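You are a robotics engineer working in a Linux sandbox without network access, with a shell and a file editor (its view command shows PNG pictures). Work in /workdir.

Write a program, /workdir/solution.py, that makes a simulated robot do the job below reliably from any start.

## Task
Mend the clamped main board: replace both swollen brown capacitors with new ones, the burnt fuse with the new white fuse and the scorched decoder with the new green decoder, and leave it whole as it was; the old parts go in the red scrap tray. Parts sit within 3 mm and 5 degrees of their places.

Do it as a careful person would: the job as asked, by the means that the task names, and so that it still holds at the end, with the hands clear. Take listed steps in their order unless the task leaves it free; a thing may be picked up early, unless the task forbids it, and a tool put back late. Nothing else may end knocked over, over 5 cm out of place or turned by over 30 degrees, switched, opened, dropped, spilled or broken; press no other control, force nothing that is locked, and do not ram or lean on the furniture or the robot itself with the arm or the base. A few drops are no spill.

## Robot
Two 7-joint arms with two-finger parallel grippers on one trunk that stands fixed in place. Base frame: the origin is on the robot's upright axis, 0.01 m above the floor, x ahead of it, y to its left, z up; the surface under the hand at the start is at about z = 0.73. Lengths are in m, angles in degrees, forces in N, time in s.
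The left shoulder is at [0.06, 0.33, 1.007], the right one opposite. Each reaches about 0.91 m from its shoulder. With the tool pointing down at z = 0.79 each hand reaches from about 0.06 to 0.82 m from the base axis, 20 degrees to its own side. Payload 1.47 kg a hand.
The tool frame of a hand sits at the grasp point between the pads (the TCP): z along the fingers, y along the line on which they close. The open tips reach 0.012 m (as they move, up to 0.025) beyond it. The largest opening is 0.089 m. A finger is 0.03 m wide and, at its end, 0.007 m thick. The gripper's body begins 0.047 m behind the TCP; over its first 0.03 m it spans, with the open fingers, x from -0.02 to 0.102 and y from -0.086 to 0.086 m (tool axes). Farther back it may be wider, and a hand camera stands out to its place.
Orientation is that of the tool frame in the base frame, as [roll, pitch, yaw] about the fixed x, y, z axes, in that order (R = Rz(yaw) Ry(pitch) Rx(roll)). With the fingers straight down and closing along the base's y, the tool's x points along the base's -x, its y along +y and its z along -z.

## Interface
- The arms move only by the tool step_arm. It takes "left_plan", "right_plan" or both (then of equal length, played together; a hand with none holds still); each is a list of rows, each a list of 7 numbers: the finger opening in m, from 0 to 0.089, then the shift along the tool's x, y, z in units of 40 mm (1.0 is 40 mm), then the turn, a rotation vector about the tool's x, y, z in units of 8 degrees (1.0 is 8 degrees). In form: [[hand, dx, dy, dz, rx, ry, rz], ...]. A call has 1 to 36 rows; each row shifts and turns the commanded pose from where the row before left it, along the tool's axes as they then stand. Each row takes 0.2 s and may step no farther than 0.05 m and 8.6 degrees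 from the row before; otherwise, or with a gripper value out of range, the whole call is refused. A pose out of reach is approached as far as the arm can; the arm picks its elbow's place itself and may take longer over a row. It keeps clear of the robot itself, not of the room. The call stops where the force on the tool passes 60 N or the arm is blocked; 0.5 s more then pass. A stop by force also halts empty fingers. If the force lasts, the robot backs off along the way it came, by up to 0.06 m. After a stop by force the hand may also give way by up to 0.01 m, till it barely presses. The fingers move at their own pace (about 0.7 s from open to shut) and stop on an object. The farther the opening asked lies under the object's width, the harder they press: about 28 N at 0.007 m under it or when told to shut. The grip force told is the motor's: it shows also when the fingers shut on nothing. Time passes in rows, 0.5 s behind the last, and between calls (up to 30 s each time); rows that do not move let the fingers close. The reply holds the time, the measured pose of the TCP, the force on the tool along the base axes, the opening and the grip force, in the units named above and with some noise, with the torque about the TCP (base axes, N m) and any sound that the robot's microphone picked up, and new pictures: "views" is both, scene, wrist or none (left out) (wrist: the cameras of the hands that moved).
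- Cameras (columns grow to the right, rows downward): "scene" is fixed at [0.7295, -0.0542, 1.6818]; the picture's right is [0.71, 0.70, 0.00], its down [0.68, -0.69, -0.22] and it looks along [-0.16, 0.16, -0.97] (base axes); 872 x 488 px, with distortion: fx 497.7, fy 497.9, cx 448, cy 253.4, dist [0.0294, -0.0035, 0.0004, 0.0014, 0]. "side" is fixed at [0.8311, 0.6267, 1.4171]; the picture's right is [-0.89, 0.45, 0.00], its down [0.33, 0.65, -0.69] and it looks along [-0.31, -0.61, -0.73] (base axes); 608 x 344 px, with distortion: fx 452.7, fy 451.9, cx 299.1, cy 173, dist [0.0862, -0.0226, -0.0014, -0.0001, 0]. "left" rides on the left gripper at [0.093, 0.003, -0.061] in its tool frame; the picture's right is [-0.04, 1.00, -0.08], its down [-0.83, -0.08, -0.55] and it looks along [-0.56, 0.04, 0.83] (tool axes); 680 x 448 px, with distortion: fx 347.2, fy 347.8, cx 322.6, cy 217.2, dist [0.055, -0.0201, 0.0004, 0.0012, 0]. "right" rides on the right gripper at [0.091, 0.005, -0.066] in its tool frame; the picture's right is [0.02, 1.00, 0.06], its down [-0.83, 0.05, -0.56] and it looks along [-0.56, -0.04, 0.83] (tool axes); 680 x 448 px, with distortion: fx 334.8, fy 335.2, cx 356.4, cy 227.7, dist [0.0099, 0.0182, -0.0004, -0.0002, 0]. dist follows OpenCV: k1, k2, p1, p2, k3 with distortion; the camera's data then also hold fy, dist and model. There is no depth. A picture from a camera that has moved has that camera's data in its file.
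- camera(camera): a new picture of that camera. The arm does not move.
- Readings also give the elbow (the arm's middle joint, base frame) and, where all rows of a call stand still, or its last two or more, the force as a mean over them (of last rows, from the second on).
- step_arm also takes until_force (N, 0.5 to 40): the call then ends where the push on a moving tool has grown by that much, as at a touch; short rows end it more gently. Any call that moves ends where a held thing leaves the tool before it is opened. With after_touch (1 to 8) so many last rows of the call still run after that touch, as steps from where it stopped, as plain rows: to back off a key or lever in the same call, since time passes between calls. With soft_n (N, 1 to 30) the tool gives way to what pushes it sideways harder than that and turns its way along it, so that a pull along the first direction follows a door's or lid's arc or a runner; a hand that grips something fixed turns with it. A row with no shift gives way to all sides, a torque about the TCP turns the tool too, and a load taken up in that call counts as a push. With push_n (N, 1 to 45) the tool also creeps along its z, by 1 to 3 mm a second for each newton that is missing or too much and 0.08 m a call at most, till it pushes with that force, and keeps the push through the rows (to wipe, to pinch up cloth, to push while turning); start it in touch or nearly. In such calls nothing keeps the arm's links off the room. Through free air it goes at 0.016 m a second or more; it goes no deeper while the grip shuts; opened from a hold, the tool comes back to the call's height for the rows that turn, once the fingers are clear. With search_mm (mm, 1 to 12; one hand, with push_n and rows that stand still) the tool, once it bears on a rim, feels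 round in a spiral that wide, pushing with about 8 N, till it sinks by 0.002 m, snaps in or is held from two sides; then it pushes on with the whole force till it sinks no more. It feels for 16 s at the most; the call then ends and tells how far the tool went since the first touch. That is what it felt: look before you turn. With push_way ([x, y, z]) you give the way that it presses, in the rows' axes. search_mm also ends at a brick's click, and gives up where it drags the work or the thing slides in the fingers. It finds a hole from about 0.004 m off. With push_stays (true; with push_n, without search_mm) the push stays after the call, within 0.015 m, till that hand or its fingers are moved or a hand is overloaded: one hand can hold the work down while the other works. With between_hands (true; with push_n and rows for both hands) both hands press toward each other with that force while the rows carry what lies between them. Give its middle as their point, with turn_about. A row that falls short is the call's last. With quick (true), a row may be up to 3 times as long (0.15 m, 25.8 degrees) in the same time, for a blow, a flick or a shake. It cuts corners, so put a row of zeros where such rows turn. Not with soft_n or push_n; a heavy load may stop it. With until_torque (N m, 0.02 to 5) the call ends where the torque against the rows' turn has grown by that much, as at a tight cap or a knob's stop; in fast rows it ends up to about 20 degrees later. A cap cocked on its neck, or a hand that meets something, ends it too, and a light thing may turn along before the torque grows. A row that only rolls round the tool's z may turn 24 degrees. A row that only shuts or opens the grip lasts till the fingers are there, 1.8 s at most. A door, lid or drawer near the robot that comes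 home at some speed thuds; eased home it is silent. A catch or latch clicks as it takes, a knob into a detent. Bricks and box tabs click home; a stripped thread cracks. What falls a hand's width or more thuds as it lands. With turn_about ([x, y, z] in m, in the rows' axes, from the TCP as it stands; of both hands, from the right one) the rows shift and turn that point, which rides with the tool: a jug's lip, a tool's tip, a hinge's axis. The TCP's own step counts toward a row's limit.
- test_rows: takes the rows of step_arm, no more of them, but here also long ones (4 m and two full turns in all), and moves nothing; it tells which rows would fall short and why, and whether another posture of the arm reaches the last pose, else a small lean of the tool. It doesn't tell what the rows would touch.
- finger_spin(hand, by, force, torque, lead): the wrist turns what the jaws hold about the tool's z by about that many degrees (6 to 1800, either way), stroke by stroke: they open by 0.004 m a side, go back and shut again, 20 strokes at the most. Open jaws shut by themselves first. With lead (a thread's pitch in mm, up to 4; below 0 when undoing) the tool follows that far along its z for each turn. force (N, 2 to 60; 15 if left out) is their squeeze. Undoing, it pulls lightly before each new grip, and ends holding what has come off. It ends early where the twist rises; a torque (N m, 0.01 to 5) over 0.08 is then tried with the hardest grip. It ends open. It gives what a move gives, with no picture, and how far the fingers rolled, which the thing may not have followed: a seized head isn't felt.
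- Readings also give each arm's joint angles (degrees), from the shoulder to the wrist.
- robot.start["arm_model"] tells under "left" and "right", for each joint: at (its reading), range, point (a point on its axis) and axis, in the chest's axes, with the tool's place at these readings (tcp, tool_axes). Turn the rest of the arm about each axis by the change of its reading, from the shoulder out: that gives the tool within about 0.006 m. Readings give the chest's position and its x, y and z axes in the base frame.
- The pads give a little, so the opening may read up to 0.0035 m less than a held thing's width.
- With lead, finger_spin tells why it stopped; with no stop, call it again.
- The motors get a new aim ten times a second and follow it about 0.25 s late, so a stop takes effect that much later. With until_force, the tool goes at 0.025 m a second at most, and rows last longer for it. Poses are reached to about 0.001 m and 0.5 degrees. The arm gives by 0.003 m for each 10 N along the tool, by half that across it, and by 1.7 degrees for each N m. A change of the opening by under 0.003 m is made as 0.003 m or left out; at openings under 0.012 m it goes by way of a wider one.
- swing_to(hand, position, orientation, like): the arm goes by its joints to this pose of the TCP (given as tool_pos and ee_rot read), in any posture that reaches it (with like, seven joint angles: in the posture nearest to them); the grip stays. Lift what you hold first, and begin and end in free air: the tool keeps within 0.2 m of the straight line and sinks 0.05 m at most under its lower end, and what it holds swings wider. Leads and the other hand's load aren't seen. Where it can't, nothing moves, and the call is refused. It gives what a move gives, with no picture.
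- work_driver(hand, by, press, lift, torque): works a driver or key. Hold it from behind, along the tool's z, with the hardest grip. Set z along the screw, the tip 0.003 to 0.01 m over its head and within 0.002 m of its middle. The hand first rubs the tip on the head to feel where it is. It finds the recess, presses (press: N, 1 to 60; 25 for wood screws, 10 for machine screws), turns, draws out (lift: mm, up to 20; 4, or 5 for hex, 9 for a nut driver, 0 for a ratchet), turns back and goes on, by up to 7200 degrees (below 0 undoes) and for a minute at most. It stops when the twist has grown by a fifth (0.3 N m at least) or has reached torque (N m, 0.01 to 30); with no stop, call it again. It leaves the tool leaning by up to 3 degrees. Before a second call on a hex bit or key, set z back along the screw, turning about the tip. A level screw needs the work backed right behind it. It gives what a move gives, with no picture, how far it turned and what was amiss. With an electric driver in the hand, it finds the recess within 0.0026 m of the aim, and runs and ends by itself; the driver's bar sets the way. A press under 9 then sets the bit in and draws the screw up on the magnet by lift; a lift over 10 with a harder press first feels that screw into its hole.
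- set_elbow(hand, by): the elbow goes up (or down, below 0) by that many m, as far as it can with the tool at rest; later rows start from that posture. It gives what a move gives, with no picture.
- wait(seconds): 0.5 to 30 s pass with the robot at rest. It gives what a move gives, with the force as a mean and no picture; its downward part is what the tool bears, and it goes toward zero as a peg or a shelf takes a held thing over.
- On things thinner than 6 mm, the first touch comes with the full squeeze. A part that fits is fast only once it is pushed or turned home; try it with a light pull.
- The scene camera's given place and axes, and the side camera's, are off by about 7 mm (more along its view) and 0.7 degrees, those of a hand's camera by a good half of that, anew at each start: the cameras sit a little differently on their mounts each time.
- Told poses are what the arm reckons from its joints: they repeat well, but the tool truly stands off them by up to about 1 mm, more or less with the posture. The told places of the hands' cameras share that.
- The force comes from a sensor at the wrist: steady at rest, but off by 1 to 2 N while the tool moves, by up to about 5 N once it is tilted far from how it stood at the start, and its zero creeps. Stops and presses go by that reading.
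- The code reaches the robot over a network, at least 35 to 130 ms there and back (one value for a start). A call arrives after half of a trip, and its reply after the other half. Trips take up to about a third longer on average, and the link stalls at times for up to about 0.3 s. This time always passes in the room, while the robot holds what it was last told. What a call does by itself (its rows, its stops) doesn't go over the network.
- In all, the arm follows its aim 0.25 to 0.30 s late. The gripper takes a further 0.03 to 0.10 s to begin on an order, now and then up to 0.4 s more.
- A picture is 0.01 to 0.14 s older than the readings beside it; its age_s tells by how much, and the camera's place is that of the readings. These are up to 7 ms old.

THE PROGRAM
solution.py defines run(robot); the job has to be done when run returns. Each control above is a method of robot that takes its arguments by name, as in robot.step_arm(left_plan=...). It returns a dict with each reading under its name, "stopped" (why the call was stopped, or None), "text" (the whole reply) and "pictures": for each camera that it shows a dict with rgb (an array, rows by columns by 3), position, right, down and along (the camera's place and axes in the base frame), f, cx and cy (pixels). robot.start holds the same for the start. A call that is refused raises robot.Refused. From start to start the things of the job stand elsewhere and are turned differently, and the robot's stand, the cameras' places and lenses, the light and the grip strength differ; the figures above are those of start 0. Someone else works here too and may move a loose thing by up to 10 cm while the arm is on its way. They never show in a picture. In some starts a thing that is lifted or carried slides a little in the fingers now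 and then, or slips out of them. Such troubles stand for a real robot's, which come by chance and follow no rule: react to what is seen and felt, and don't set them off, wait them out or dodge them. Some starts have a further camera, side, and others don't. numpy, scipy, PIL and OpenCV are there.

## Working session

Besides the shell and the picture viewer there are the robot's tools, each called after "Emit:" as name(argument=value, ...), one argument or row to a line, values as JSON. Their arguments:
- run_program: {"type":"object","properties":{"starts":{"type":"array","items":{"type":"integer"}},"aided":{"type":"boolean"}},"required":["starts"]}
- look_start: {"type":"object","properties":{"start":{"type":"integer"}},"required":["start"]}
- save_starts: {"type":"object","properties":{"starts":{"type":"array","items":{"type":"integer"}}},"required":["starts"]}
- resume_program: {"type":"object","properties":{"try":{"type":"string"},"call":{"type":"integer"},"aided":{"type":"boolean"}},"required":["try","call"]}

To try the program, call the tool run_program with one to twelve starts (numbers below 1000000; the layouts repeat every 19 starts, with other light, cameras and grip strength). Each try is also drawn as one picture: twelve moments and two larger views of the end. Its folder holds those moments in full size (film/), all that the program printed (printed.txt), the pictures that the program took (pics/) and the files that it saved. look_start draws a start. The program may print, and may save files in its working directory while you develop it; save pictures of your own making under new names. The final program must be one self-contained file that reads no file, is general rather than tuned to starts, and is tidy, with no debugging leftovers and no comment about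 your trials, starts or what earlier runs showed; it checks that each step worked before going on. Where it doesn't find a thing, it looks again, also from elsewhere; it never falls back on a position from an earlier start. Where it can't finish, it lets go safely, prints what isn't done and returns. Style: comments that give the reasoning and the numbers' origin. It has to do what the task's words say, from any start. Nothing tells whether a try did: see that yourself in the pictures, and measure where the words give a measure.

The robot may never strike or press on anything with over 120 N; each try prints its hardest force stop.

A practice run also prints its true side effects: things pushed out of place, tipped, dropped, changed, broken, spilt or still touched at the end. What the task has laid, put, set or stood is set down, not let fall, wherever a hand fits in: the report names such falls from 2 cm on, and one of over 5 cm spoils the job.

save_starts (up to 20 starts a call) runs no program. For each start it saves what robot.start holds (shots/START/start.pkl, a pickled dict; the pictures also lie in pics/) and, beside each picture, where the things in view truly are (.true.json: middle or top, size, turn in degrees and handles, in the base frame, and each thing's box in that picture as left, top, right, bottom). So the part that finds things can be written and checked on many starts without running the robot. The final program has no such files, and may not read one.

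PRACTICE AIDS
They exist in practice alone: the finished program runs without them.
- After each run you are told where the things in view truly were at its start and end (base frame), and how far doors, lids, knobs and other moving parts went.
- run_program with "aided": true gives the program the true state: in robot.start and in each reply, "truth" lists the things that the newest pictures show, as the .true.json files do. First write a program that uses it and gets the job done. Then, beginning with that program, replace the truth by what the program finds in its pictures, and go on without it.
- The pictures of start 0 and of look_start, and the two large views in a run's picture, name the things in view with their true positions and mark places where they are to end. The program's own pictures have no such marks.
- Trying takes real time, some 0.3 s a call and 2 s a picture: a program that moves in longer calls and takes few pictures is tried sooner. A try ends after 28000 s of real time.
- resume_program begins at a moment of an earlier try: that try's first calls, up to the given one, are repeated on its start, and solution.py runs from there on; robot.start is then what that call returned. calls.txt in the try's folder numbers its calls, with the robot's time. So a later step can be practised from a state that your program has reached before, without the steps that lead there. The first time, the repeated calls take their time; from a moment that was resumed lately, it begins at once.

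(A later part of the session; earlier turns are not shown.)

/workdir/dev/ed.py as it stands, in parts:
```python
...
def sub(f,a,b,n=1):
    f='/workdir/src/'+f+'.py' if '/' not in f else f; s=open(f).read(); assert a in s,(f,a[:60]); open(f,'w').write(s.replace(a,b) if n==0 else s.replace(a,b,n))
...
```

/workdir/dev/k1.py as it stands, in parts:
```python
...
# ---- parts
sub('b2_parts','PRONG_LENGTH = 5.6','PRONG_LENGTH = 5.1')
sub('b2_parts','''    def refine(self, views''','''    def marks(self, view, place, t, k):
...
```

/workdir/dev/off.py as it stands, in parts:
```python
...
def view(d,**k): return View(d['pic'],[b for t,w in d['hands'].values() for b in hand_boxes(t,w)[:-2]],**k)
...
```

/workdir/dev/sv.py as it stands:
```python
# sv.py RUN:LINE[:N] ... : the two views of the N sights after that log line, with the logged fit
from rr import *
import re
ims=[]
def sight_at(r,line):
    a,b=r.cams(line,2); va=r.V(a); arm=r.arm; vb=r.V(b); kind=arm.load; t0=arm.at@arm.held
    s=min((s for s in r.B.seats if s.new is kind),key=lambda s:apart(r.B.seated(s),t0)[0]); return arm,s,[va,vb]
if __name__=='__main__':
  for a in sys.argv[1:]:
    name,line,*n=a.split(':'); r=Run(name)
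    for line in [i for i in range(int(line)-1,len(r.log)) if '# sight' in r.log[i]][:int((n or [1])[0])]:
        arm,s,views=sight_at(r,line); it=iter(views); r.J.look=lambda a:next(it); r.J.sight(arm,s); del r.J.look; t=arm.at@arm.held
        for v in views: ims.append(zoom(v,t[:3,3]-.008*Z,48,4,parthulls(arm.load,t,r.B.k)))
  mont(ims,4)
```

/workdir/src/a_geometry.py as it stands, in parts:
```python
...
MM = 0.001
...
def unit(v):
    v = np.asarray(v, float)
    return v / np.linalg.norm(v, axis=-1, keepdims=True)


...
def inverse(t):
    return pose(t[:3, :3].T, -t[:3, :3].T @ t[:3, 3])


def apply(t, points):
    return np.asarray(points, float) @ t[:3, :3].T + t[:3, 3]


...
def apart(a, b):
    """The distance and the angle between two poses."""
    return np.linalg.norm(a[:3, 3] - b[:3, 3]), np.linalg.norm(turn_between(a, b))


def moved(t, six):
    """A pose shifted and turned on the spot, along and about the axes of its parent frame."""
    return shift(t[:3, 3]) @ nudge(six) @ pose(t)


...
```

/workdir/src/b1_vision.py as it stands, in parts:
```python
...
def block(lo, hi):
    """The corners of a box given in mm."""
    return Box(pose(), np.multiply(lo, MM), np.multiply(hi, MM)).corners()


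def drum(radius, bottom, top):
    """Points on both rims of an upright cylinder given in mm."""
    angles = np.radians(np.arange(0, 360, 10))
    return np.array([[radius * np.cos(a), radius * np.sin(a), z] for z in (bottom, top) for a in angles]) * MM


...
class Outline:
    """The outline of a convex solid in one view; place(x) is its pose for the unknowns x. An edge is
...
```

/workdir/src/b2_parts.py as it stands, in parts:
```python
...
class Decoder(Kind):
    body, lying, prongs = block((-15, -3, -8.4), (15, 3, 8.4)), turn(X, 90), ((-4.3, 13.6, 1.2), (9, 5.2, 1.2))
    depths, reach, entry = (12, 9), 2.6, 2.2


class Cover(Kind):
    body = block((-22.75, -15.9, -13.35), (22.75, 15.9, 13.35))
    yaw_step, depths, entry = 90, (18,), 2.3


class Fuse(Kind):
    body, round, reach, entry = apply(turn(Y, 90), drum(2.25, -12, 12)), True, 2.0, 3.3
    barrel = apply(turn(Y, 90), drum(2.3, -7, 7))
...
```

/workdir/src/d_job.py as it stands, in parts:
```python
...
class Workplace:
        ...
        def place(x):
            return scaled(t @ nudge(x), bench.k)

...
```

```bash
cd /workdir && sed -n 420,874p src/d_job.py
```

```text
        presses = []
        for x, y, lean in itertools.product(range(-70, 71, 10), range(-36, 37, 12), (55, 45, 30)):
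            spot = np.array([x, y, 0]) * MM
            lever = max(((foot + s * seat.place[:2]) / (foot + s * spot[:2])).max() for s in (-1, 1))
            t = placed(pointing_down(ahead, 0, -helper.side * lean), [0, -helper.side * 7 * MM, tip(0)],
                       apply(bench.board, spot * bench.k))
            if (t[1, 3] - seated[1, 3]) * helper.side > 0 and hand_clear(shift(MM * Z) @ t, 0, boxes):
                presses.append((2 * np.log(lever), t))
        grips = [(grip.cost + arm.strain(seated @ grip.t), grip) for grip in self.seat_grips(arm, seat)]
        for (_, grip), (_, press) in sorted(itertools.product(grips, presses), key=lambda pair: pair[0][0] + pair[1][0]):
            hand = seated @ grip.t
            if (np.linalg.norm(apply(hand, -0.12 * Z) - apply(press, -0.12 * Z)) > 0.13     # the bodies, roughly
                    and hand_clear(hand, grip.width + PLAY, hand_boxes(press, 0), 0.01) and helper.reaches(press)):
                return grip, inverse(bench.board) @ press
        raise Failed("the hands cannot both get at the %s" % seat.old.name)

    def pull_out(self, arm, seat):
        """Pull a part straight up out of its seat, with a force that grows until it comes, while
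        the other hand holds the board down."""
        bench, helper = self.bench, self.other(arm)
        grip, press = self.plan_pull(arm, seat)
        self.park(arm)
        helper.set_grip(0)
        helper.move(shift(6 * MM * Z) @ self.hover(helper, seat, press), step=0.012)
        if not helper.touch(-0.012 * Z):
            raise Failed("the board was not felt")
        for force in (12, 20):
            helper.bear(force)
        arm.set_grip(grip.width + PLAY)
        target = self.hover(arm, seat, shift(seat.place * bench.k) @ grip.t)
        arm.settle(target)
        kind, seat.holds = seat.holds, None         # if the fingers close on nothing, the seat is empty
        arm.close_on(kind, bench.seated(seat), grip.width)
        seat.holds = kind
        self.heard.clear()
        start = arm.at
        for force in range(0, 49, 3):
            if force > 15:
                helper.press(min(1.3 * force, 50))
            arm.bear(-force)
            if "pop" in self.heard or arm.at[2, 3] > start[2, 3] + 5 * MM:
                seat.holds = None
                break
        else:
            raise Failed("the %s did not come out" % kind.name)
        arm.move(pose(start, [*start[:2, 3], arm.aim[2, 3]]), shift(HOVER * Z) @ start, step=0.008)
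        helper.relax()
        self.park(helper)

    def put_down(self, arm, points, free, useful=lambda t: True):
        """Set the held part down where a level map has most room for it and the fingers, turned so
        that its pose is useful. Gives that pose."""
        bench, kind = self.bench, arm.load
        step, boxes = np.linalg.norm(points[0, 1] - points[0, 0]), bench.obstacles(2 * MM)
        axes = unit([points[0, 1] - points[0, 0], points[1, 0] - points[0, 0]])
        room = np.float32(ndimage.distance_transform_edt(np.pad(free, 1)) - ndimage.distance_transform_edt(~np.pad(free, 1)))[1:-1, 1:-1] * step
        part = kind.box(arm.held, bench.k).surface(step)
        shape = np.vstack([part, hand_skin(round(arm.width + PLAY, 3))]) - arm.held[:3, 3]
        options = []
        for spin in range(-180, 180, 20):
            attitude = turn(Z, spin) @ pose(arm.level)
            around = apply(attitude, shape)
            lowest = min(around[len(part):, 2].min(), apply(attitude @ pose(arm.held), kind.solid * bench.k)[:, 2].min())
            cells = np.int32(np.round(around[around[:, 2] < lowest + 0.025] @ axes.T / step))
            size = np.abs(cells).max()
            footprint = np.zeros((2 * size + 1,) * 2, np.uint8)
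            footprint[cells[:, 1] + size, cells[:, 0] + size] = 1
            merit = (np.minimum(cv2.erode(room, footprint), 0.03)
                     - 0.03 * np.linalg.norm(points - points.mean((0, 1)), axis=-1))
            for index in np.argsort(-merit, axis=None)[:60:10]:
                t = placed(attitude, arm.held[:3, 3], points.reshape(-1, 3)[index] - lowest * Z)
                options.append((merit.flat[index] - 0.008 * (arm.strain(t) + abs(spin) / 180), t))
        possible = (t for _, t in sorted(options, key=lambda option: -option[0])
                    if hand_clear(shift(2 * MM * Z) @ t, arm.width + PLAY, boxes) and arm.reaches(t)
                    and arm.reaches(shift(HOVER * Z) @ t))
        best = next(possible, None)
        if best is None:
            raise Failed("there is no room to put the %s down" % kind.name)
        t = next((t for t in itertools.chain([best], possible) if useful(t @ arm.held)), best)
        self.travel(arm, shift(HOVER * Z) @ t)
        arm.tare = arm.force
        if not arm.move(shift(8 * MM * Z) @ t, until_force=3) and not arm.touch(-0.02 * Z):
            raise Failed("no ground was felt under the %s" % kind.name)
        if arm.at[2, 3] > t[2, 3] + 0.018:
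            raise Failed("something lies in the way of the %s" % kind.name)
        arm.bear(0.5)
        t = arm.at @ arm.held
        bench.loose.insert(0, (kind, t))
        for opening in arm.width + np.array([0.3, 1]) * PLAY:       # a round part comes to rest between the fingers
            arm.set_grip(opening)
        arm.move_by(HOVER * Z, step=0.015)
        return t

    def scrap(self, arm):
        """Lay the held part on a free piece of the tray's floor, and see that the tray was still there."""
        bench, kind = self.bench, arm.load
        view = self.look_at_tray(arm)
        points = grid(bench.tray @ shift(3 * MM * Z), *bench.tray_size[:2] - 6 * MM, 0.003)
        rgb, seen = view.ground(points)
        free = ndimage.binary_closing(np.pad(resembles(rgb, rgb[seen]) & seen, 2, "edge"))[2:-2, 2:-2]
        t = self.put_down(arm, points, free)
        self.look_at_tray(arm)
        if not bench.in_tray(t[:3, 3]):
            raise Failed("the %s has missed the tray" % kind.name)
        self.take_note(kind, t[:3, 3], 0.012)

    def set_aside(self, arm, sideways=0.0, useful=lambda t: True):
        """Lay the held part on the bare table in front of the mat, where both arms reach easily."""
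        bench, kind = self.bench, arm.load
        line = np.linspace((0.35, sideways, bench.level(bench.TABLE_TOP)), (0.48, sideways, bench.level(bench.TABLE_TOP)), 14)
        middle = line[np.abs(bench.off_mat(line) - 0.07).argmin()]
        view = self.look_at(arm, middle, 0.28)
        view.hands += self.load_boxes(arm)
        points = grid(shift(middle), 0.08, 0.14, 0.004)
        free = ndimage.binary_closing(bench.bare(view, points)[1]) & (bench.off_mat(points) > 0)
        if kind is not COVER and kind.flatness(arm.level @ arm.held) < 0.7:
            # A standing part is leant over as far as the hand's plug and camera allow, to settle on its side.
            tilt = np.degrees(np.arcsin(arm.level[2, 0]))
            leans = (turn(Y, 55 - tilt), turn(Y, -30 - tilt), turn(X, 35), turn(X, -35))
            arm.level = max((arm.level @ lean for lean in leans), key=lambda t: kind.flatness(t @ arm.held))
        self.put_down(arm, points, free, useful)

    def choose_grip(self, options):
        """The cheapest (arm, grip) that is free and within reach, and the fingers' play; or None.
        In a tight place, less play and a smaller margin have to do."""
        options = sorted(options, key=lambda option: option[1].cost + option[0].strain(option[1].t))
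        for margin, play in ((3 * MM, PLAY), (2 * MM, 8 * MM), (0.5 * MM, 5 * MM)):
            boxes = self.bench.obstacles(margin)
            for arm, grip in options:
                if grip.clear(boxes, play) and arm.reaches(grip.t) and arm.reaches(shift(HOVER * Z) @ grip.t):
                    return arm, grip, play
        return None

    def pick_up(self, kind, t, arm, grip, play):
        """Lift a loose part from pose t. The fingers feel their way down, for it may have been moved."""
        bench = self.bench
        bench.loose.insert(0, (kind, t))
        up = unit(Z - grip.t[:3, 1] * grip.t[2, 1])         # in the plane of the pads
        arm.set_grip(grip.width + play)
        self.travel(arm, shift(HOVER * up) @ grip.t)
        now, support = kind.refine([self.look(arm)], t, bench.k, bench.fixtures(), (0.7, 0.7, 0.7, 0.1, 0.1, 2))
        if support > 0.4:
            grip, t = grip.on(now @ inverse(t)), now
        above = kind.footprint[2] * bench.k + 4 * MM
        arm.settle(shift(above * up) @ grip.t)
        # So thin a part as a fuse needs the tips right on the ground, so for that they feel for it.
        if arm.touch(-up * (above + 2 * MM * isinstance(kind, Fuse))):
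            short = (arm.at[:3, 3] - grip.t[:3, 3]) @ up
            arm.bear(0)
            arm.move_by(up * max(tip(grip.width) - tip(arm.grip) + 0.5 * MM, 0))
            if short > 2.5 * MM:
                raise Failed("the fingers met something beside the %s" % kind.name)
        arm.close_on(kind, t, grip.width)
        bench.loose.pop(0)
        arm.move_by(HOVER * Z, step=0.01)

    def fetch(self, kind, t, ready):
        """Pick up a loose part from pose t with a grip that ready(pose) chooses, and give that arm. A
        part that lies too far, too close to something or the wrong way round is first laid out."""
        for _ in range(3):
            choice = ready(t)
            if choice:
                self.pick_up(kind, t, *choice)
                return choice[0]
            for skews in ((0,), (-12, 12), (-25, 25)):
                choice = choice or self.choose_grip(itertools.product(self.arms, kind.any_grips(t, self.bench.k, skews)))
            if not choice:
                break
            self.pick_up(kind, t, *choice)
            self.set_aside(choice[0], 0.05 * choice[0].side, lambda t: kind.flatness(t) < 0.98 or ready(t, 0.6))
            t = self.find(kind)
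        self.bench.loose.append((kind, t))
        raise Failed("the %s cannot be gripped where it lies" % kind.name)

    def fetch_new(self, seat):
        """Pick up the part for a seat, in a grip from which it can be fitted, and give that arm."""
        bench, kind = self.bench, seat.new
        fitters = {arm: list(itertools.islice(self.seat_grips(arm, seat), 4)) for arm in self.arms}

        def ready(t, most_strain=2.0):
            if kind is COVER:
                options = [(arm, grip.on(t)) for arm in self.arms for grip in fitters[arm]]
            else:
                options = [(arm, grip) for arm in self.arms for grip in kind.ready_grips(t, bench.k)
                           if fitters[self.other(arm) if kind.prongs else arm] and kind.flatness(t) > 0.7]
            for arm, grip in options:
                fitter = self.other(arm) if kind.prongs else arm
                grip.cost += fitters[fitter][0].cost + fitter.strain(bench.seated(seat) @ fitters[fitter][0].t)
            return self.choose_grip((arm, grip) for arm, grip in options if arm.strain(grip.t) < most_strain)

        arm = self.fetch(kind, self.find(kind), ready)
        return self.hand_over(arm, seat) if kind.prongs else arm

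    def measure_held(self, arm, views, slack, keyed=True, also=()):
        """Find how a part sits in a hand; the pads leave it free mainly in their plane. Edges are
        sought near by only, for the socket below has stronger ones; while the fit is poor, other
        guesses are tried. The first view is the hand's own, and the other arm's may disagree by the
        slack in mm. Gives the part's pose as each view has it, or None."""
        kind, k, fits = arm.load, self.bench.k, []
        slides = [moved(arm.held, (x, 0, z, 0, pivot, 0)) for x, z, pivot in (
            (0, -3, 0), (0, 3, 0), (3, 0, 0), (-3, 0, 0), (0, 0, 14), (0, 0, -14), (0, -7, 0), (4, -4, 0), (0, 7, 0))]
        guesses = (arm.held, *(inverse(arm.at) @ t for t in also), *slides)
        for held, first_reaches in itertools.product(guesses, ((5, 4), (12, 8, 5))):
            places = [lambda x, other=other: shift(x[6:] * MM * other) @ arm.at @ moved(held, x) for other in (0, 1)]
            outlines = [outline for view, place in zip(views, places)
                        for outline in kind.outlines(view, place, k) + keyed * kind.marks(view, place, arm.at @ held, k)]
            x, support = fit(outlines, (2, 0.3, 2, 2, 4, 1.5, slack, slack, slack), (*first_reaches, 3, 2, 2))
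            fits.append((support - 0.08 * bool(fits), [place(x) for place in places]))
            if support > 0.87:
                break
        support, poses = max(fits, key=lambda found: found[0])
        if support < 0.4:
            return None
        arm.held = inverse(arm.at) @ poses[0]
        return poses

    def measure_offered(self, giver, views):
        """Find how the part sits in the hand that offers it, and which way round. The taker's view,
        if there is one yet, shows its top, which leaves only quarter turns to choose from. Gives the
        pose as the taker sees it."""
        kind, k, top_seen = giver.load, self.bench.k, len(views) > 1
        poses = self.measure_held(giver, views, 1, top_seen)
        if poses is None:
            raise Failed("the %s does not sit in the fingers as it should" % kind.name)
        rolled = kind.roll(views[1], poses[1], k) if top_seen else pose()
        sightings = [(view, t @ rolled) for view, t in zip(views, poses)]
        turned = rolled @ key_turn(kind, sightings, k, 90 if top_seen else 10)
        giver.held = giver.held @ turned
        return poses[-1] @ turned

    def meeting_pose(self, giver):
        """Where a hand offers a part: low over the bare table, leaning so that the hands form a V."""
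        return pose(pointing_down(90 * giver.side, -45), (0.43, 0, self.bench.level(0) + 0.09))

    def hand_over(self, giver, seat):
        """The other hand takes the part by its top, in a grip that suits the seat."""
        taker, kind = self.other(giver), giver.load
        self.travel(giver, self.meeting_pose(giver))
        part = self.measure_offered(giver, [self.look(giver)])
        boxes = [box.widened(MM) for box in hand_boxes(giver.at, giver.width)]

        def deepest(grip):
            """The grip, drawn back as far as the giver's fingers make necessary, or None."""
            drawn_back = (grip.on(part @ shift(back * MM * Z)) for back in range(6))
            return next((grip for grip in drawn_back if grip.clear(boxes, PLAY)), None)

        def before(grip):
            return part @ shift(0.05 * Z) @ grip.t

        def best_grip():
            for grip in self.seat_grips(taker, seat):
                if (deepest(grip) and taker.reaches(before(grip))
                        and taker.at_ease(taker.solve(deepest(grip).t, taker.posture(before(grip))))):
                    return grip
            raise Failed("the %s cannot be handed over as it is held" % kind.name)

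        grip = best_grip()
        taker.set_grip(grip.width + PLAY)
        self.travel(taker, before(grip), alone=False)
        part = self.measure_offered(giver, [self.look(giver), self.look(taker)])
        grip = best_grip()
        if apart(taker.aim, before(grip))[1] > 20:      # the part is rolled otherwise than it first seemed
            self.travel(taker, before(grip), alone=False)
        grip = deepest(grip)
        taker.move(shift(0.02 * part[:3, 2]) @ grip.t)
        try:
            if taker.move(shift(2 * MM * part[:3, 2]) @ grip.t, until_force=4):
                raise Failed("the fingers bumped into the %s" % kind.name)
            taker.settle(taker.aim)         # pads that close off its middle would cant it
            taker.move(grip.t)
            taker.close_on(kind, part, grip.width)
            giver.set_grip(OPEN)
        finally:
            taker.move(taker.aim @ shift(-0.05 * Z))
        return taker

    def sight(self, arm, seat):
        """Measure the held part against the board in both hands' cameras. Each picture shows both,
        so the errors of the arms and cameras drop out, and a slide in the fingers is noticed. The
        seat may also have set the part upright."""
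        views = [self.look(arm), self.look(self.other(arm))]
        for count in (2, 1):
            if self.register(seat, *views[:count]):
                t, seated = arm.at @ arm.held, self.bench.seated(seat)
                upright = [frame(Z, t[:3, 1], seated[:3, 3] + height * MM * Z) for height in (3, 7)]
                poses = self.measure_held(arm, views[:count], 0.1, also=upright * int(t[2, 3] < seated[2, 3] + 9 * MM))
                if poses:
                    arm.held = arm.held @ arm.load.roll(views[0], poses[0], self.bench.k)
                return

    def set_in(self, arm, seat):
        """Bring the held part down into its seat and press, until it snaps home or starts to slide in
        the fingers. The mouths guide it from 1.2 mm off. If it has not entered, it is measured again
        and tried more gently, and a little to each side."""
        bench, kind = self.bench, seat.new
        places = [shift(seat.place * bench.k) @ turn(Z, yaw) for yaw in ((0, 180) if kind is FUSE else (0,))]
        foot = kind.solid[:, 2].min() * bench.k * Z

        def hand(place):
            return bench.board @ place @ inverse(arm.held)

        def entered():
            off = inverse(bench.board @ place) @ arm.at @ arm.held
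            return (off[2, 3] < kind.entry * bench.k * MM and np.linalg.norm(apply(off, foot)[:2]) < 1.3 * MM
                    and apart(off, pose())[1] < 8)

        place = min(places, key=lambda place: arm.strain(hand(place)) - 9 * arm.reaches(hand(place)))
        self.park(self.other(arm))
        self.hover(arm, seat, place @ inverse(arm.held))
        arm.settle(shift(0.015 * Z) @ hand(place))
        self.other(arm).set_grip(OPEN)
        self.watch(arm, apply(arm.at @ arm.held, foot))
        for aside in (0 * X, 0 * X, X, -X, Y, -Y):
            self.sight(arm, seat)
            arm.settle(shift(0.01 * Z + 0.8 * MM * aside) @ hand(place))
            self.heard.clear()
            if arm.touch(-0.013 * Z):
                arm.bear(3)
                arm.wiggle()
                for force in range(6, 19 if aside.any() else 27, 4):
                    if "snap" not in self.heard and arm.at[2, 3] > hand(place)[2, 3] - MM:
                        arm.bear(force)
                arm.relax()
                if "snap" in self.heard:
                    return
                self.sight(arm, seat)
                if entered():
                    return
            arm.move_by(0.013 * Z, step=0.004)
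        raise Failed("the %s did not go in" % kind.name)

    def press_home(self, arm, seat):
        """Press on the top of a part that stands in its seat, with the shut fingers: flat, or if the
        hand leans, with their lower corner."""
        bench, kind = self.bench, seat.new
        tilt = 10 * round(np.degrees(np.arcsin(arm.aim[2, 0])) / 10)
        top = placed(pointing_down(heading(arm.aim[:3, 0]), tilt), lowest_point(0, tilt),
                     apply(bench.seated(seat), kind.size[2] * bench.k / 2 * Z))
        arm.set_grip(0)
        arm.settle(shift(0.011 * Z) @ top)
        if not arm.touch(-0.015 * Z):
            seat.holds = None
            raise Slipped(kind, top)
        for force in (8, 14, 20, 26, 34, 42, 50):       # a push fit takes up to 42 N
            if "snap" not in self.heard:
                arm.press(force)
        arm.relax()
        arm.move(shift(0.03 * Z) @ top, step=0.012)

    def fit_new(self, seat):
        """Put the new part into a seat. One that stands in it but would not snap home is taken out again."""
        if seat.holds:
            arm = self.nearest(self.bench.seated(seat)[:3, 3])
            self.pull_out(arm, seat)
        else:
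            arm = self.fetch_new(seat)
        self.heard.clear()
        try:
            self.set_in(arm, seat)
        except Failed as trouble:
            in_mouth = isinstance(trouble, Slipped) and apart(trouble.t, self.bench.seated(seat))[0] < 0.012
            if not in_mouth and "snap" not in self.heard:
                raise
        seat.holds = seat.new
        arm.set_grip(arm.width + PLAY)
        arm.move_by(0.03 * Z, step=0.012)
        if "snap" not in self.heard:
            self.press_home(arm, seat)
        if "snap" not in self.heard:
            raise Failed("the %s did not snap home" % seat.new.name)

    def remove(self, seat):
        """Take the old part out of a seat, or up from where it has fallen, and lay it in the tray."""
        bench, kind = self.bench, seat.old
        arm = self.nearest(bench.tray[:3, 3])
        if seat.holds:
            self.pull_out(arm, seat)
        else:
            t = self.find(kind)
            if bench.in_tray(t[:3, 3]):
                return
            self.fetch(kind, t, lambda t, *_: self.choose_grip((arm, grip) for grip in kind.any_grips(t, bench.k)))
        self.scrap(arm)

    def uncover(self, seat):
        """Take the cover off and stand it on the table. One that has fallen is picked up and stood there, too."""
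        arm = self.nearest(self.bench.seated(seat)[:3, 3])
        if seat.holds:
            self.pull_out(arm, seat)
        else:
            arm = self.fetch_new(seat)
        self.set_aside(arm, 0.17 * arm.side)

    def let_go(self):
        """Take the hands out of the work, lay down what they hold, and park them."""
        bench = self.bench
        for arm in sorted(self.arms, key=lambda arm: not arm.load):
            with suppress(Failed):
                if arm.load and any(seat.holds is arm.load and apart(arm.at @ arm.held, bench.seated(seat))[0] < 0.01
                                    for seat in bench.seats):       # the part is still fast in its seat
                    arm.relax()
                    arm.set_grip(arm.width + PLAY)
                if arm.at[2, 3] < bench.level(0) + 0.06:
                    arm.move_by(0.02 * Z, step=0.005, loaded=True)
                    arm.aim = arm.at
        for arm in sorted(self.arms, key=lambda arm: bool(arm.load)) * 2:
            with suppress(Failed):
                if arm.load:
                    self.set_aside(arm, 0.05 * arm.side)
                self.park(arm)

    def attempt(self, step, *arguments):
        """Try a step up to five times, clearing up after each mishap. True if it worked."""
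        for _ in range(5):
            try:
                step(*arguments)
                return True
            except (Failed, ValueError, np.linalg.LinAlgError) as trouble:       # the last two: nothing in a picture
                print("Trouble:", trouble)
                if isinstance(trouble, Slipped) and trouble.kind is COVER and not self.bench.cover.holds:
                    self.bench.loose.append((COVER, trouble.t))
                self.let_go()
        return False

    def mend(self):
        """Do the steps in the task's order, each only if those it rests on are done. Gives what is not done."""
        if not self.attempt(self.survey):
            return ["everything: the bench could not be made out"]
        bench, undone = self.bench, []

        def do(step, seat, what, possible=True):
            if not (possible and self.attempt(self.take_stock) and self.attempt(step, seat)):
                undone.append(what)

        def replace(seats, possible=True):
            for seat in seats:
                do(self.remove, seat, "scrapping the " + seat.old.name, possible)
            for seat in seats:
                do(self.fit_new, seat, "fitting the " + seat.new.name, not seat.holds)

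        replace(bench.capacitors)
        replace([bench.fuse])
        do(self.uncover, bench.cover, "setting the shield cover aside")
        uncovered = not bench.cover.holds
        replace([bench.decoder], uncovered)
        if uncovered:
            do(self.fit_new, bench.cover, "putting the shield cover back")
        return undone


def run(robot):
    repair = Repair(robot)
    undone = repair.mend()
    repair.let_go()
    print("Not done: " + "; ".join(undone) if undone else "The board is mended.")
```

```bash
cd /workdir && cat dev/log.py && cat dev/a9.py dev/a8.py dev/rr.py dev/ed.py && ls dev runs 2>/dev/null; ls
```

```text
import pickle, time as _time, traceback as _tb
class Logged:
    def __init__(s,robot):
        s.r=robot; s.start=robot.start; s.Refused=robot.Refused; s.n=0; s.f=open('log.txt','w'); s.t0=_time.time(); s.rec=[]; s.truth={}
    def slim(s,r):
        r=dict(r); r['pictures']={c:dict(p,rgb=None) for c,p in (r.get('pictures') or {}).items()}; return r
    def state(s):
        j=s.job; b=j.bench; nm=lambda k:k and k.name
        return dict(arms=[dict(at=a.at,aim=a.aim,width=a.width,grip=a.grip,joints=a.joints,load=nm(a.load),held=a.held,level=getattr(a,'level',None),eye_correction=a.eye_correction) for a in j.arms],
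            bench=dict(board=b.board.copy(),k=b.k,mat=b.mat,tray=b.tray,tray_size=b.tray_size),loose=[(nm(e[0]),*e[1:]) for e in b.loose],holds=[nm(x.holds) for x in b.seats])
    def note(s,*a): print('#',*a,file=s.f); s.f.flush()
    def __getattr__(s,name):
        def call(**k):
            try: r=getattr(s.r,name)(**k)
            except s.Refused as e: s.note('REFUSED',name,e); s.note(k); raise
            s.n+=1
            if name=='camera': s.rec.append((s.n,s.state()))
            h=k.get('hand') or ('left' if 'left_plan' in k else 'right')
            if 'time' in r and h+'_tool_pos' in r:
                o=' '.join('%s=%s'%(a[:6],b) for a,b in k.items() if a not in('left_plan','right_plan','position','orientation','like','hand','push_way'))
                st=(r['stopped'] or '').replace('the force on the tool changed by as much as was asked','TOUCH').split('; the commanded')[0]
                print(s.n,r['time'],name[:2],h[0].upper(),len(k.get(h+'_plan',[])),o,np.array(r[h+'_tool_pos'])*1000,'F',np.array(r[h+'_force']),'w',round(r[h+'_grip_width']*1000,1),*([np.int32(r[h+'_joint angles'])] if name=='swing_to' else []),st,r.get('heard') or '',file=s.f)
                if 'approached' in r['text']: s.note('SHORT',r['text'].split('arm can:')[1].split('\n')[0][:200],np.int32(r[h+'_joint angles']))
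            else: print(s.n,name,k.get('camera') or r['text'],file=s.f)
            s.f.flush(); s.last=r
            return r
        return call
def _show(v):
    if isinstance(v,np.ndarray) and v.shape==(4,4): return 'T(%s %s)'%(v[:3,3]*1000,Rotation.from_matrix(v[:3,:3]).as_euler('xyz',degrees=True).round())
    if isinstance(v,np.ndarray): return str(v*(1000 if v.shape==(3,) else 1)) if v.size<13 else '.'
    if isinstance(v,(tuple,list)): return '('+' '.join(_show(a) for a in v)+')' if len(v)<9 else '.'
    if isinstance(v,(float,np.floating)): return '%.3g'%v
    if isinstance(v,Grip): return 'Grip(%s %.1f c%.1f)'%(_show(v.t),v.width*1000,v.cost)
    if isinstance(v,Seat): return 'seat:'+v.new.name.split()[-1]
    return getattr(v,'name',None) or (str(v) if isinstance(v,(int,bool,str,np.bool_,type(None))) else '.')
_run=run; MAXFAIL=6
def run(robot):
    import warnings; warnings.simplefilter('ignore')
    np.set_printoptions(precision=1,suppress=True,linewidth=220,formatter={'float':lambda v:'%.1f'%v,'int':str})
    L=Logged(robot); G=globals()
    def wrap(f,name,args=True):
        def g(*a,**k):
            t0=_time.process_time()
            if name in('remove','uncover','fit_new','scrap','set_aside','hand_over','inspect','set_in','press_home','let_go','pick_up','survey','drag'): L.note('>>',name,_show(a[1:]))
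            try: r=f(*a,**k)
            except Failed as e:
                if not hasattr(e,'told'): e.told=1; L.note('FAILED in',name,e); L.fails=L.__dict__.get('fails',0)+1
                if L.fails>MAXFAIL: raise RuntimeError('too many failures')
                raise
            if name=='fit': L.note('  fit',[f.name for f in _tb.extract_stack(limit=3)[:2] if f.name not in('refine','g')][-1],r[0],'%.2f'%r[1])
            elif name in('measure_offered',): L.note(name,_show(a[1].held))
            elif name=='sight': L.note(name,'held',_show(a[1].held),'off',_show(inverse(a[0].bench.seated(a[2]))@a[1].at@a[1].held))
            elif name in('register','calibrate','survey'): L.note(name,_show(a[0].bench.board),'%.4f'%a[0].bench.k,*([_show(a[0].bench.mat),_show(a[0].bench.tray)] if name=='survey' else []))
            elif r is not None or name=='examine': L.note(name,'->',_show(r),'%.1fs'%(_time.process_time()-t0))
            return r
        return g
    G['fit']=wrap(G['fit'],'fit')
    for c,names in((Repair,'remove uncover fit_new scrap set_aside hand_over inspect set_in press_home let_go pick_up survey calibrate register examine find_cover plan_pull put_down choose_grip measure_offered sight drag'),(Bench,'spot_loose spot_fallen')):
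        for n in names.split():
            if hasattr(c,n): setattr(c,n,wrap(getattr(c,n),n))
    _i=Repair.__init__
    def init(self,r): _i(self,r); L.job=self
    Repair.__init__=init
    _s=Arm.settle
    def settle(self,t,*a,**k): _s(self,t,*a,**k); L.note('settle',(self.at[:3,3]-t[:3,3])*1000,turn_between(t,self.at))
    Arm.settle=settle
    try: _run(L)
    except Exception: L.note(_tb.format_exc()); print(_tb.format_exc()[-400:])
    finally:
        L.note('END real %.0f s cpu %.0f'%(_time.time()-L.t0,_time.process_time()))
        with open('rec.pkl','wb') as f: pickle.dump((L.slim(robot.start),dict(L.rec),[p and np.float16(p.image) for p in(L.job.bench.board_print,L.job.bench.cover_print)]),f)
from sv import *
import off
_f=off.fit; S=[]
def ff(*a):
    r=_f(*a); S.append(int(r[1]*100)); return r
off.fit=ff
r=Run('020_start13'); arm=r.J.arms[0]
for d in pickle.load(open('/tmp/held.pkl','rb')):
    if d['what'] not in sys.argv[1].split(',') or sys.argv[2] not in d['kind']: continue
    S.clear(); arm.load=KINDS[d['kind']]; arm.at,arm.held,r.B.k=d['at'],d['held'],d['k']
    p=r.J.measure_held(arm,d['views'],.1 if d['what']=='S' else 1,d['what']!='O1')
    print(d['what'],d['name'],d['line'],(d['held'][:3,3]*1000).round(1),((arm.held-d['held'])[:3,3]*1000).round(1),(d['held'][:3,:3]@turn_between(d['held'],arm.held)).round(1),*S[:8],'max',max(S))
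    for v,t in zip(d['views'],p or [arm.at@arm.held]*2): ims.append(zoom(v,t[:3,3],64,int(sys.argv[3]),parthulls(arm.load,t,r.B.k)[:1 if v is d['views'][0] and d['what']=='S' else 9],apply(arm.at@d['held'],arm.load.body[::max(1,len(arm.load.body)//8)]*r.B.k)))
mont(ims,12//int(sys.argv[3]))
from sv import *
D=[]
for name in '020_start13 020_start14 020_start16 020_start17 020_start18 016_start11'.split():
    r=Run(name)
    for line,l in enumerate(r.log):
        if '>> set_in' in l: first=True
        if '# sight' in l and first:
            first=False; arm,s,views=sight_at(r,line); r.J.register(s,*views)
            D.append(dict(what='S',name=name[9:],line=line,kind=arm.load.name,at=arm.at,held=arm.held,k=r.B.k,views=views,width=arm.width,seated=r.B.seated(s)))
        if '# measure_offered' in l:
            ns=r.cams(line,2); ns=ns if ns[1]-ns[0]==1 else ns[1:]
            views=[r.V(ns[0])]; arm=r.arm; views+=[r.V(n) for n in ns[1:]]
            D.append(dict(what='O%d'%len(ns),name=name[9:],line=line,kind=arm.load.name,at=arm.at,held=arm.held,k=r.B.k,views=views,width=arm.width))
            if len(ns)==2 and arm.load is DECODER:
                t=r.J.measure_offered(arm,views); g=grid(shift([-.0115,0,.0084]),.003,.0025,.0001); w=views[1].ground(apply(t,g*r.B.k))[0][...,0]; m=w>(w.max()+np.median(w))/2
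                print(g[m].mean(0)*1000,np.sqrt(m.sum()/np.pi)*.1)
pickle.dump(D,open('/tmp/held.pkl','wb'))
from off import *
import json
KINDS={k.name:k for k in(CAPACITOR,OLD_CAPACITOR,DECODER,OLD_DECODER,FUSE,OLD_FUSE,COVER)}; KINDS[None]=None
class Run:
    def __init__(s,name):
        s.R=R=sorted(glob.glob('/workdir/runs/'+name+'*'))[0]+'/'
        s.start,s.rec,pr=pickle.load(open(R+'rec.pkl','rb'))
        for p in s.start['pictures'].values(): p['rgb']=np.zeros((4,4,3))
        s.Refused=Exception; s.J=Repair(s); s.B=s.J.bench; s.log=open(R+'log.txt').read().split('\n')
        s.ns=sorted(s.rec); s.fs=[f for f in sorted(glob.glob(R+'pics/*.png'),key=lambda f:int(f.split('/')[-1].split('_')[0])) if not f.split('/')[-1].startswith('000')]
        for n,im,h in zip(('board_print','cover_print'),pr,((.074,.044),COVER.size[:2]/2-2*MM)):
            p=Print.__new__(Print); p.points=grid(pose(),*h,Print.STEP); p.image=np.float32(im); setattr(s.B,n,p)
    def camera(s,camera):
        f=s.fs[s.ns.index(s.n)]; p=json.load(open(f[:-3]+'json')); p['rgb']=cv2.imread(f)[:,:,::-1]; s.raw=p['rgb']; return dict(pictures={camera:p})
    def state(s,n):
        st=s.rec[n]; s.n=n
        for a,d in zip(s.J.arms,st['arms']): a.__dict__.update(d); a.load=KINDS[d['load']]
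        s.B.__dict__.update(st['bench']); s.B.loose=[(KINDS[e[0]],*e[1:]) for e in st['loose']]
        for x,h in zip(s.B.seats,st['holds']): x.holds=KINDS[h]
    def V(s,n):
        s.state(n); h=s.fs[s.ns.index(n)][:-4].split('_')[-1]; s.arm=None if h=='scene' else s.J.arms[h=='right']; v=s.J.look(s.arm); v.raw=s.raw; return v
    def cams(s,line,before=0,after=0):
        c=[(i,int(l.split()[0])) for i,l in enumerate(s.log) if ' camera ' in l and l[0]!='#']
        return ([n for i,n in c if i<line][-before:] if before else [])+[n for i,n in c if i>=line][:after]
def zoom(v,center,r=40,S=4,hulls=(),dots=()):
    c=np.int32(v.project(center)); M=np.array([[S,0,-(c[0]-r)*S],[0,S,-(c[1]-r)*S]],float)
    im=cv2.warpAffine(np.ascontiguousarray(v.raw),M,(2*r*S,2*r*S),flags=cv2.INTER_CUBIC); P=lambda p:(v.project(p)-(c-r))*S
    for h in hulls: cv2.polylines(im,[cv2.convexHull(np.int32(P(h)*16))],True,(255,0,0),1,cv2.LINE_AA,4)
    for d in dots: cv2.circle(im,tuple(np.int32(P(d)).tolist()),2,(255,0,0),-1)
    return im
def parthulls(kind,t,k):
    b=-kind.size[2]/2/MM
    return [apply(t,kind.body*k)]+[apply(t,block((x-a/2,-c/2,b-5.1),(x+a/2,c/2,b))*k) for x,a,c in kind.prongs]
e=lambda t:((t[:3,3]*1000).round(1),Rotation.from_matrix(t[:3,:3]).as_euler('xyz',degrees=True).round(1))
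import re
def sub(f,a,b,n=1):
    f='/workdir/src/'+f+'.py' if '/' not in f else f; s=open(f).read(); assert a in s,(f,a[:60]); open(f,'w').write(s.replace(a,b) if n==0 else s.replace(a,b,n))
def method(f,name,text,nth=0):
    """replace a def (with its indentation) by text"""
    f='/workdir/src/'+f+'.py'; s=open(f).read(); m=list(re.finditer(r'^( *)def %s\('%name,s,re.M))[nth]; ind=len(m.group(1))
    e=re.compile(r'\n+(?= {0,%d}\S)'%ind).search(s,m.end()); end=e.start() if e else len(s.rstrip('\n'))
    open(f,'w').write(s[:m.start()]+text.strip('\n')+s[end:] if text else s[:m.start()]+s[end:].lstrip('\n'))
dev:
G.npy
a1.py
a2.py
a3.py
a4.py
a5.py
a6.py
a7.py
a8.py
a9.py
base.py
cal0L.npy
cal0R.npy
cal1.py
cal2.py
cal4L.npy
cal4R.npy
cal7L.npy
cal7R.npy
cal_0.pkl
cal_011_start20.pkl
cal_011_start25.pkl
cal_011_start30.pkl
cal_011_start31.pkl
cal_011_start36.pkl
cal_4.pkl
cal_7.pkl
e0.py
e1.py
e2.py
e3.py
e4.py
e5.py
e6.py
e7.py
e8.py
e9.py
ed.py
fing.py
fing2.py
h1.py
i1.py
i2.py
i3.py
ins.py
j1.py
j2.py
j3.py
j4.py
j5.py
k1.py
k2.py
kin.py
lay.py
log.py
mont.py
off.py
p1.py
p2.py
pp.py
r12.py
rr.py
s0.txt
s90.txt
sim.py
st.py
sv.py
t1.py
t2.py
t3.py
t4.py
t4b.py
t5.py
t6.py
t7.py
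t8.py
vis.py
x1.py
z.py
z2.py
z3.py

runs:
002_start0
003_start0
004_start0
005_start0
005_start4
005_start7
006_start4
007_start4
008_start4
009_start4
010_start4
011_start20
011_start25
011_start30
011_start31
011_start36
012_start4
013_start1
013_start2
013_start3
014_start1
014_start2
014_start3
014_start5
014_start6
014_start8
015_start3
015_start5
016_start10
016_start11
016_start12
016_start9
017_start10
018_start10
019_start10
020_start13
020_start14
020_start15
020_start16
020_start17
020_start18
build.sh
dev
dump.py
lg
pics
runs
sec
shots
solution.py
src
start0
```

```bash
cd /workdir/dev && cat off.py sv.py | head -60; ls -la /tmp/held.pkl; python - <<'E'
from ed import *
sub('b2_parts','''    depths, reach, entry = (12, 9), 2.6, 2.2
''','''    depths, reach, entry = (12, 9), 2.6, 2.2

    def marks(self, view, place, t, k):
        """The white dot on its top, and that top's edges, fix its pitch."""
        marks = super().marks(view, place, t, k)
        if unit(apply(inverse(t), view.t[:3, 3]))[2] > 0.3:
            marks += [Outline(view, (drum(1.13, 8.4, 8.4) - 12 * MM * X) * k, white, place),
                      Outline(view, block((-15, -3, 8.4), (15, 3, 8.4)) * k, self.tone, place, 1)]
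        return marks
''')
E
python a9.py S dec 3
```

```text
import pickle,glob,sys,time
for f in sorted(glob.glob('/workdir/src/*.py')): exec(compile(open(f).read(),f,'exec'))
np.set_printoptions(precision=2,suppress=True,linewidth=190)
def load(f):
    D=pickle.load(open(f,'rb'))
    for d in D:
        d['pic']['rgb']=cv2.imdecode(d['pic']['rgb'],1)
    return D
def view(d,**k): return View(d['pic'],[b for t,w in d['hands'].values() for b in hand_boxes(t,w)[:-2]],**k)
def mont(ims,cols,scale=1,out='/workdir/pics/m.png'):
    ims=[cv2.resize(np.uint8(np.clip(i if i.ndim==3 else np.dstack([i]*3),0,255)),None,fx=scale,fy=scale,interpolation=cv2.INTER_CUBIC if scale>1 else cv2.INTER_AREA) for i in ims]
    h=max(i.shape[0] for i in ims); w=max(i.shape[1] for i in ims); rows=(len(ims)+cols-1)//cols
    M=np.zeros((rows*h,cols*w,3),np.uint8)
    for k,i in enumerate(ims): M[k//cols*h:k//cols*h+i.shape[0],k%cols*w:k%cols*w+i.shape[1]]=i
    cv2.imwrite(out,M[:,:,::-1])
def things(D,name):
    out={}
    for d in D:
        for t in d['truth'] or []:
            if t['name']==name and 'centre' in t: out[tuple(t['centre'])]=t
    return list(out.values())
def old(f):
    r=pickle.load(open(f,'rb')); h=list(r['pictures'])[0]; st=r.get('state',r)
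    return dict(cam=h,pic=r['pictures'][h],hands={n:(pose(Rotation.from_euler('xyz',st[n+'_ee_rot'],degrees=True).as_matrix(),st[n+'_tool_pos']),st[n+'_grip_width']) for n in('left','right')})
# sv.py RUN:LINE[:N] ... : the two views of the N sights after that log line, with the logged fit
from rr import *
import re
ims=[]
def sight_at(r,line):
    a,b=r.cams(line,2); va=r.V(a); arm=r.arm; vb=r.V(b); kind=arm.load; t0=arm.at@arm.held
    s=min((s for s in r.B.seats if s.new is kind),key=lambda s:apart(r.B.seated(s),t0)[0]); return arm,s,[va,vb]
if __name__=='__main__':
  for a in sys.argv[1:]:
    name,line,*n=a.split(':'); r=Run(name)
    for line in [i for i in range(int(line)-1,len(r.log)) if '# sight' in r.log[i]][:int((n or [1])[0])]:
        arm,s,views=sight_at(r,line); it=iter(views); r.J.look=lambda a:next(it); r.J.sight(arm,s); del r.J.look; t=arm.at@arm.held
        for v in views: ims.append(zoom(v,t[:3,3]-.008*Z,48,4,parthulls(arm.load,t,r.B.k)))
  mont(ims,4)
-rw-r--r-- 1 agent agent 567573811 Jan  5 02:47 /tmp/held.pkl
S 13 999 [-0.5  0.  22.9] [ 0.4 -0.1 -0.2] [ 0.4 -0.2  0.4] 93 max 93
S 13 1422 [ 0.5  0.  22.8] [ 0.3 -0.2 -0.3] [0.7 0.1 0.6] 94 max 94
S 14 833 [ 0.   0.  23.2] [0.7 0.2 2.2] [-0.2 -2.  -0.4] 49 60 45 33 71 82 82 82 max 96
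S 16 752 [ 0.4  0.  23.1] [-0.1 -0.1  1. ] [ 0.6  0.2 -0. ] 92 max 92
S 17 847 [ 0.1  0.  22.2] [-0.7 -0.5  4.2] [1.6 1.3 1. ] 68 69 42 48 97 max 97
S 18 890 [-0.3  0.  23. ] [ 0.7 -0.1 -0.3] [ 0.8 -0.1  0.3] 99 max 99
S 11 741 [-0.5  0.  22.5] [ 0.2 -0.1  0.6] [-0.8  0.2  0.3] 81 77 51 51 46 98 max 98
```

View /workdir/pics/m.png

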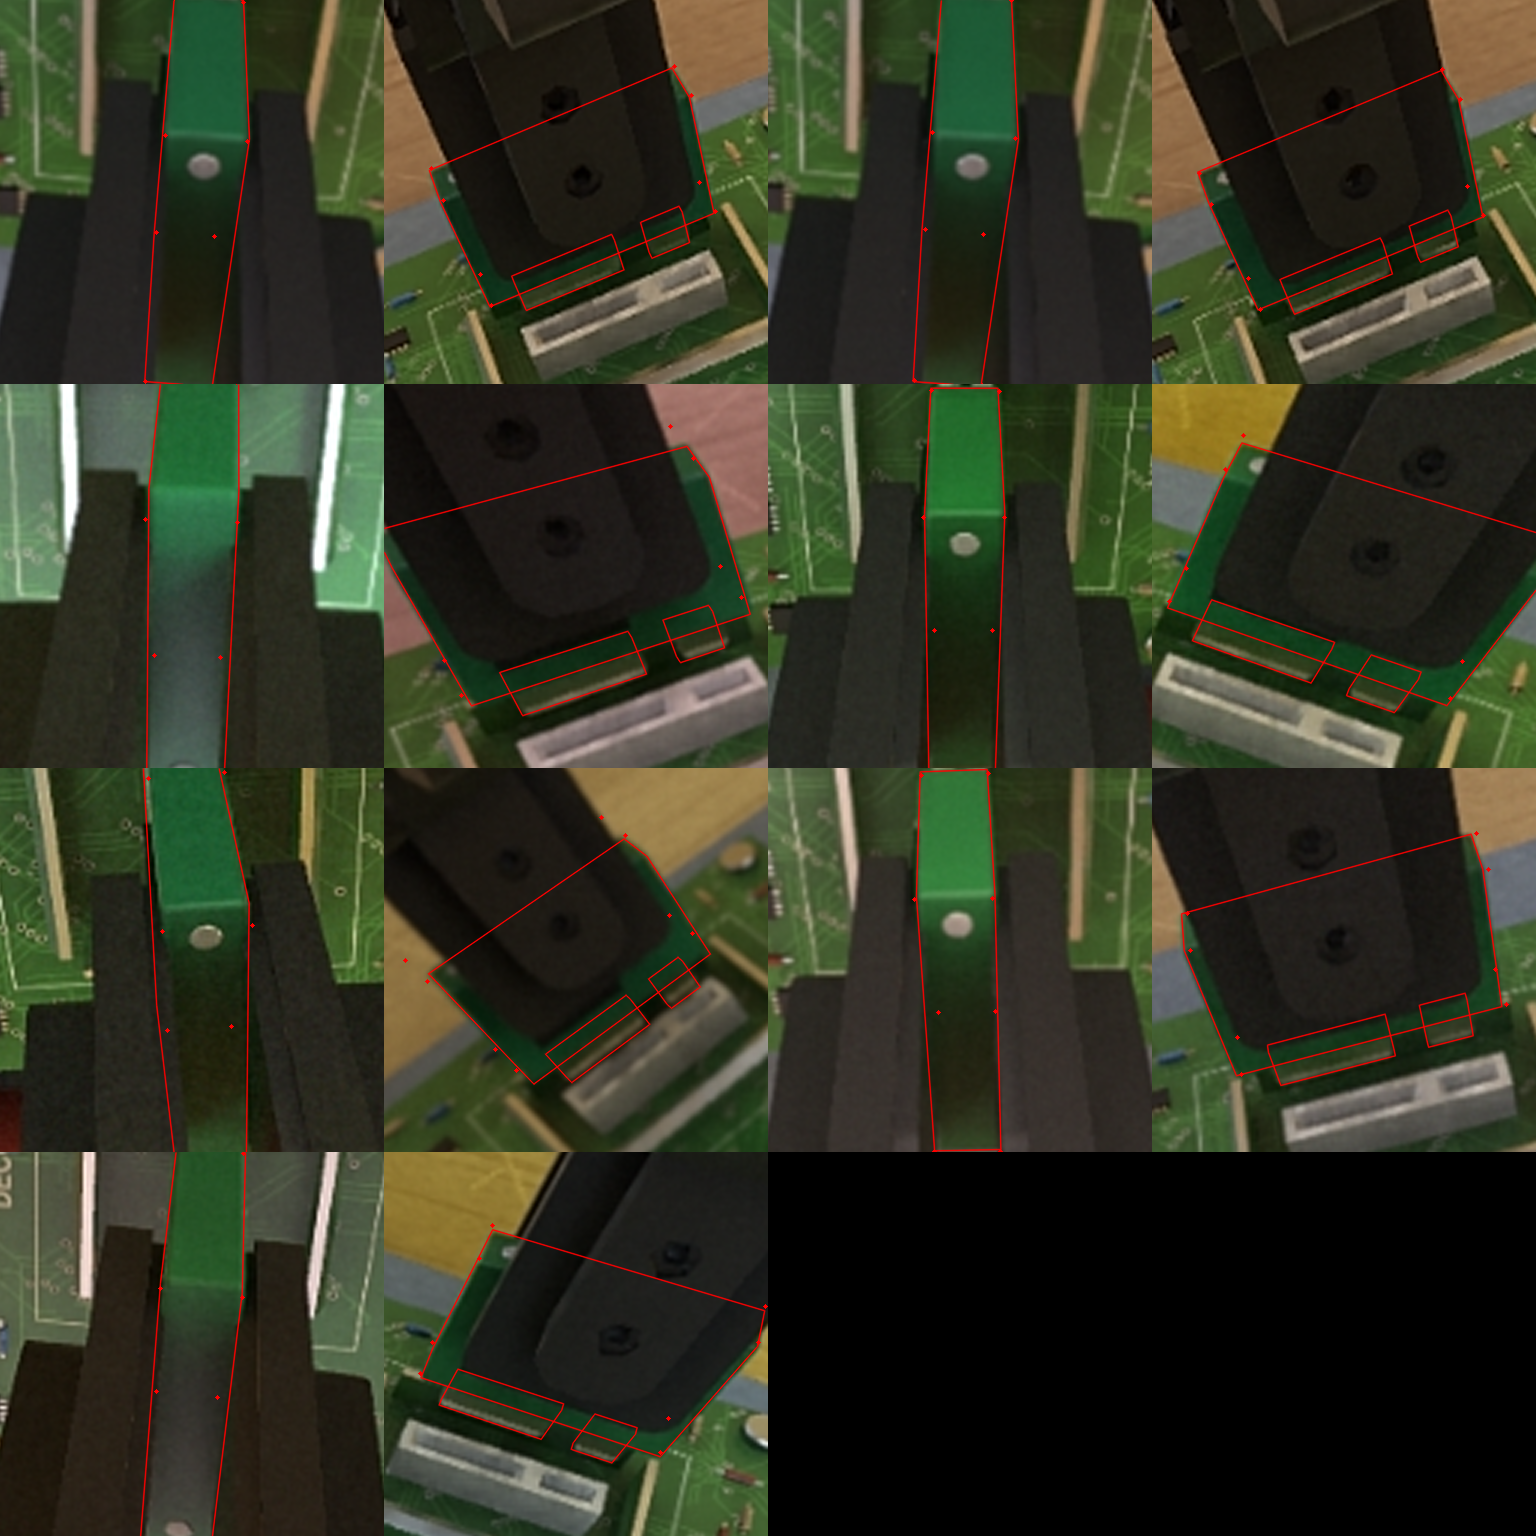

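```bash
cd /workdir/dev && python - <<'E'
from ed import *
sub('d_job','''            fits.append((support - 0.08 * bool(fits), [place(x) for place in places]))
            if support > 0.87:
                break
''','''            distance, angle = apart(arm.held, moved(held, x))       # the farther it must have slid, the less likely
            fits.append((support - min(0.015 * distance / MM + 0.008 * angle, 0.15), [place(x) for place in places]))
            if fits[-1][0] > 0.87:
                break
''')
E
python a9.py O2 dec 2; cat a7.py
```

```text
O2 13 949 [-15.2  -0.1  21.7] [ 0.4  0.  -0.4] [-0.2  1.8  0.1] 96 max 96
O2 13 1374 [-15.8  -0.1  21.4] [ 0.6  0.  -0.6] [-0.1  2.1 -0. ] 94 max 94
O2 14 800 [-16.1   0.2  21.6] [ 1.   0.  -0.8] [-0.9  0.9 -1.6] 95 max 95
O2 16 722 [-15.5   0.   21.8] [ 0.5  0.  -0.4] [-0.5  1.4 -0.4] 95 max 95
O2 17 813 [-15.6  -0.2  22.5] [ 0.4  0.  -0.3] [ 0.1 -0.4  0. ] 96 max 96
O2 18 859 [-15.2   0.1  21.5] [ 0.1  0.  -0.2] [-0.4  0.8  0. ] 95 max 95
O2 11 711 [-16.2  -0.2  20.9] [ 1.3 -0.   0.6] [  2.3 -11.8   0.9] 61 59 61 79 44 96 80 85 max 96
from sv import *
for name in sys.argv[1:]:
    r=Run(name); print(name)
    for line,l in enumerate(r.log):
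        E=lambda kind,v,t:' '.join('%.1f'%keying_evidence(kind,v,t@turn(Z,a),r.B.k) for a in range(0,360,90 if kind.round else 180))
        if '>> set_in' in l: first=True
        if '# sight' in l and first:
            first=False; arm,s,views=sight_at(r,line)
            if not arm.load.prongs: continue
            it=iter(views); r.J.look=lambda a:next(it); r.J.sight(arm,s); del r.J.look
            print(' S',line,*['[%s]'%E(arm.load,v,arm.at@arm.held) for v in views])
        if '# measure_offered' in l:
            ns=r.cams(line,2)
            if ns[1]-ns[0]!=1: continue
            views=[r.V(ns[0])]; arm=r.arm; views+=[r.V(n) for n in ns[1:]]
            t=r.J.measure_offered(arm,views); print('  O',line,arm.name[0],arm.load.name.split()[-1][:3],*['[%s]'%E(arm.load,v,t) for v,t in zip(views,(arm.at@arm.held,t))],end='')
            if arm.load is DECODER:
                for v,t in zip(views,(arm.at@arm.held,t)): ims.append(zoom(v,t[:3,3],64,3,parthulls(arm.load,t,r.B.k)))
if ims: mont(ims,4,out='/tmp/m%s.png'%name[-1])
```

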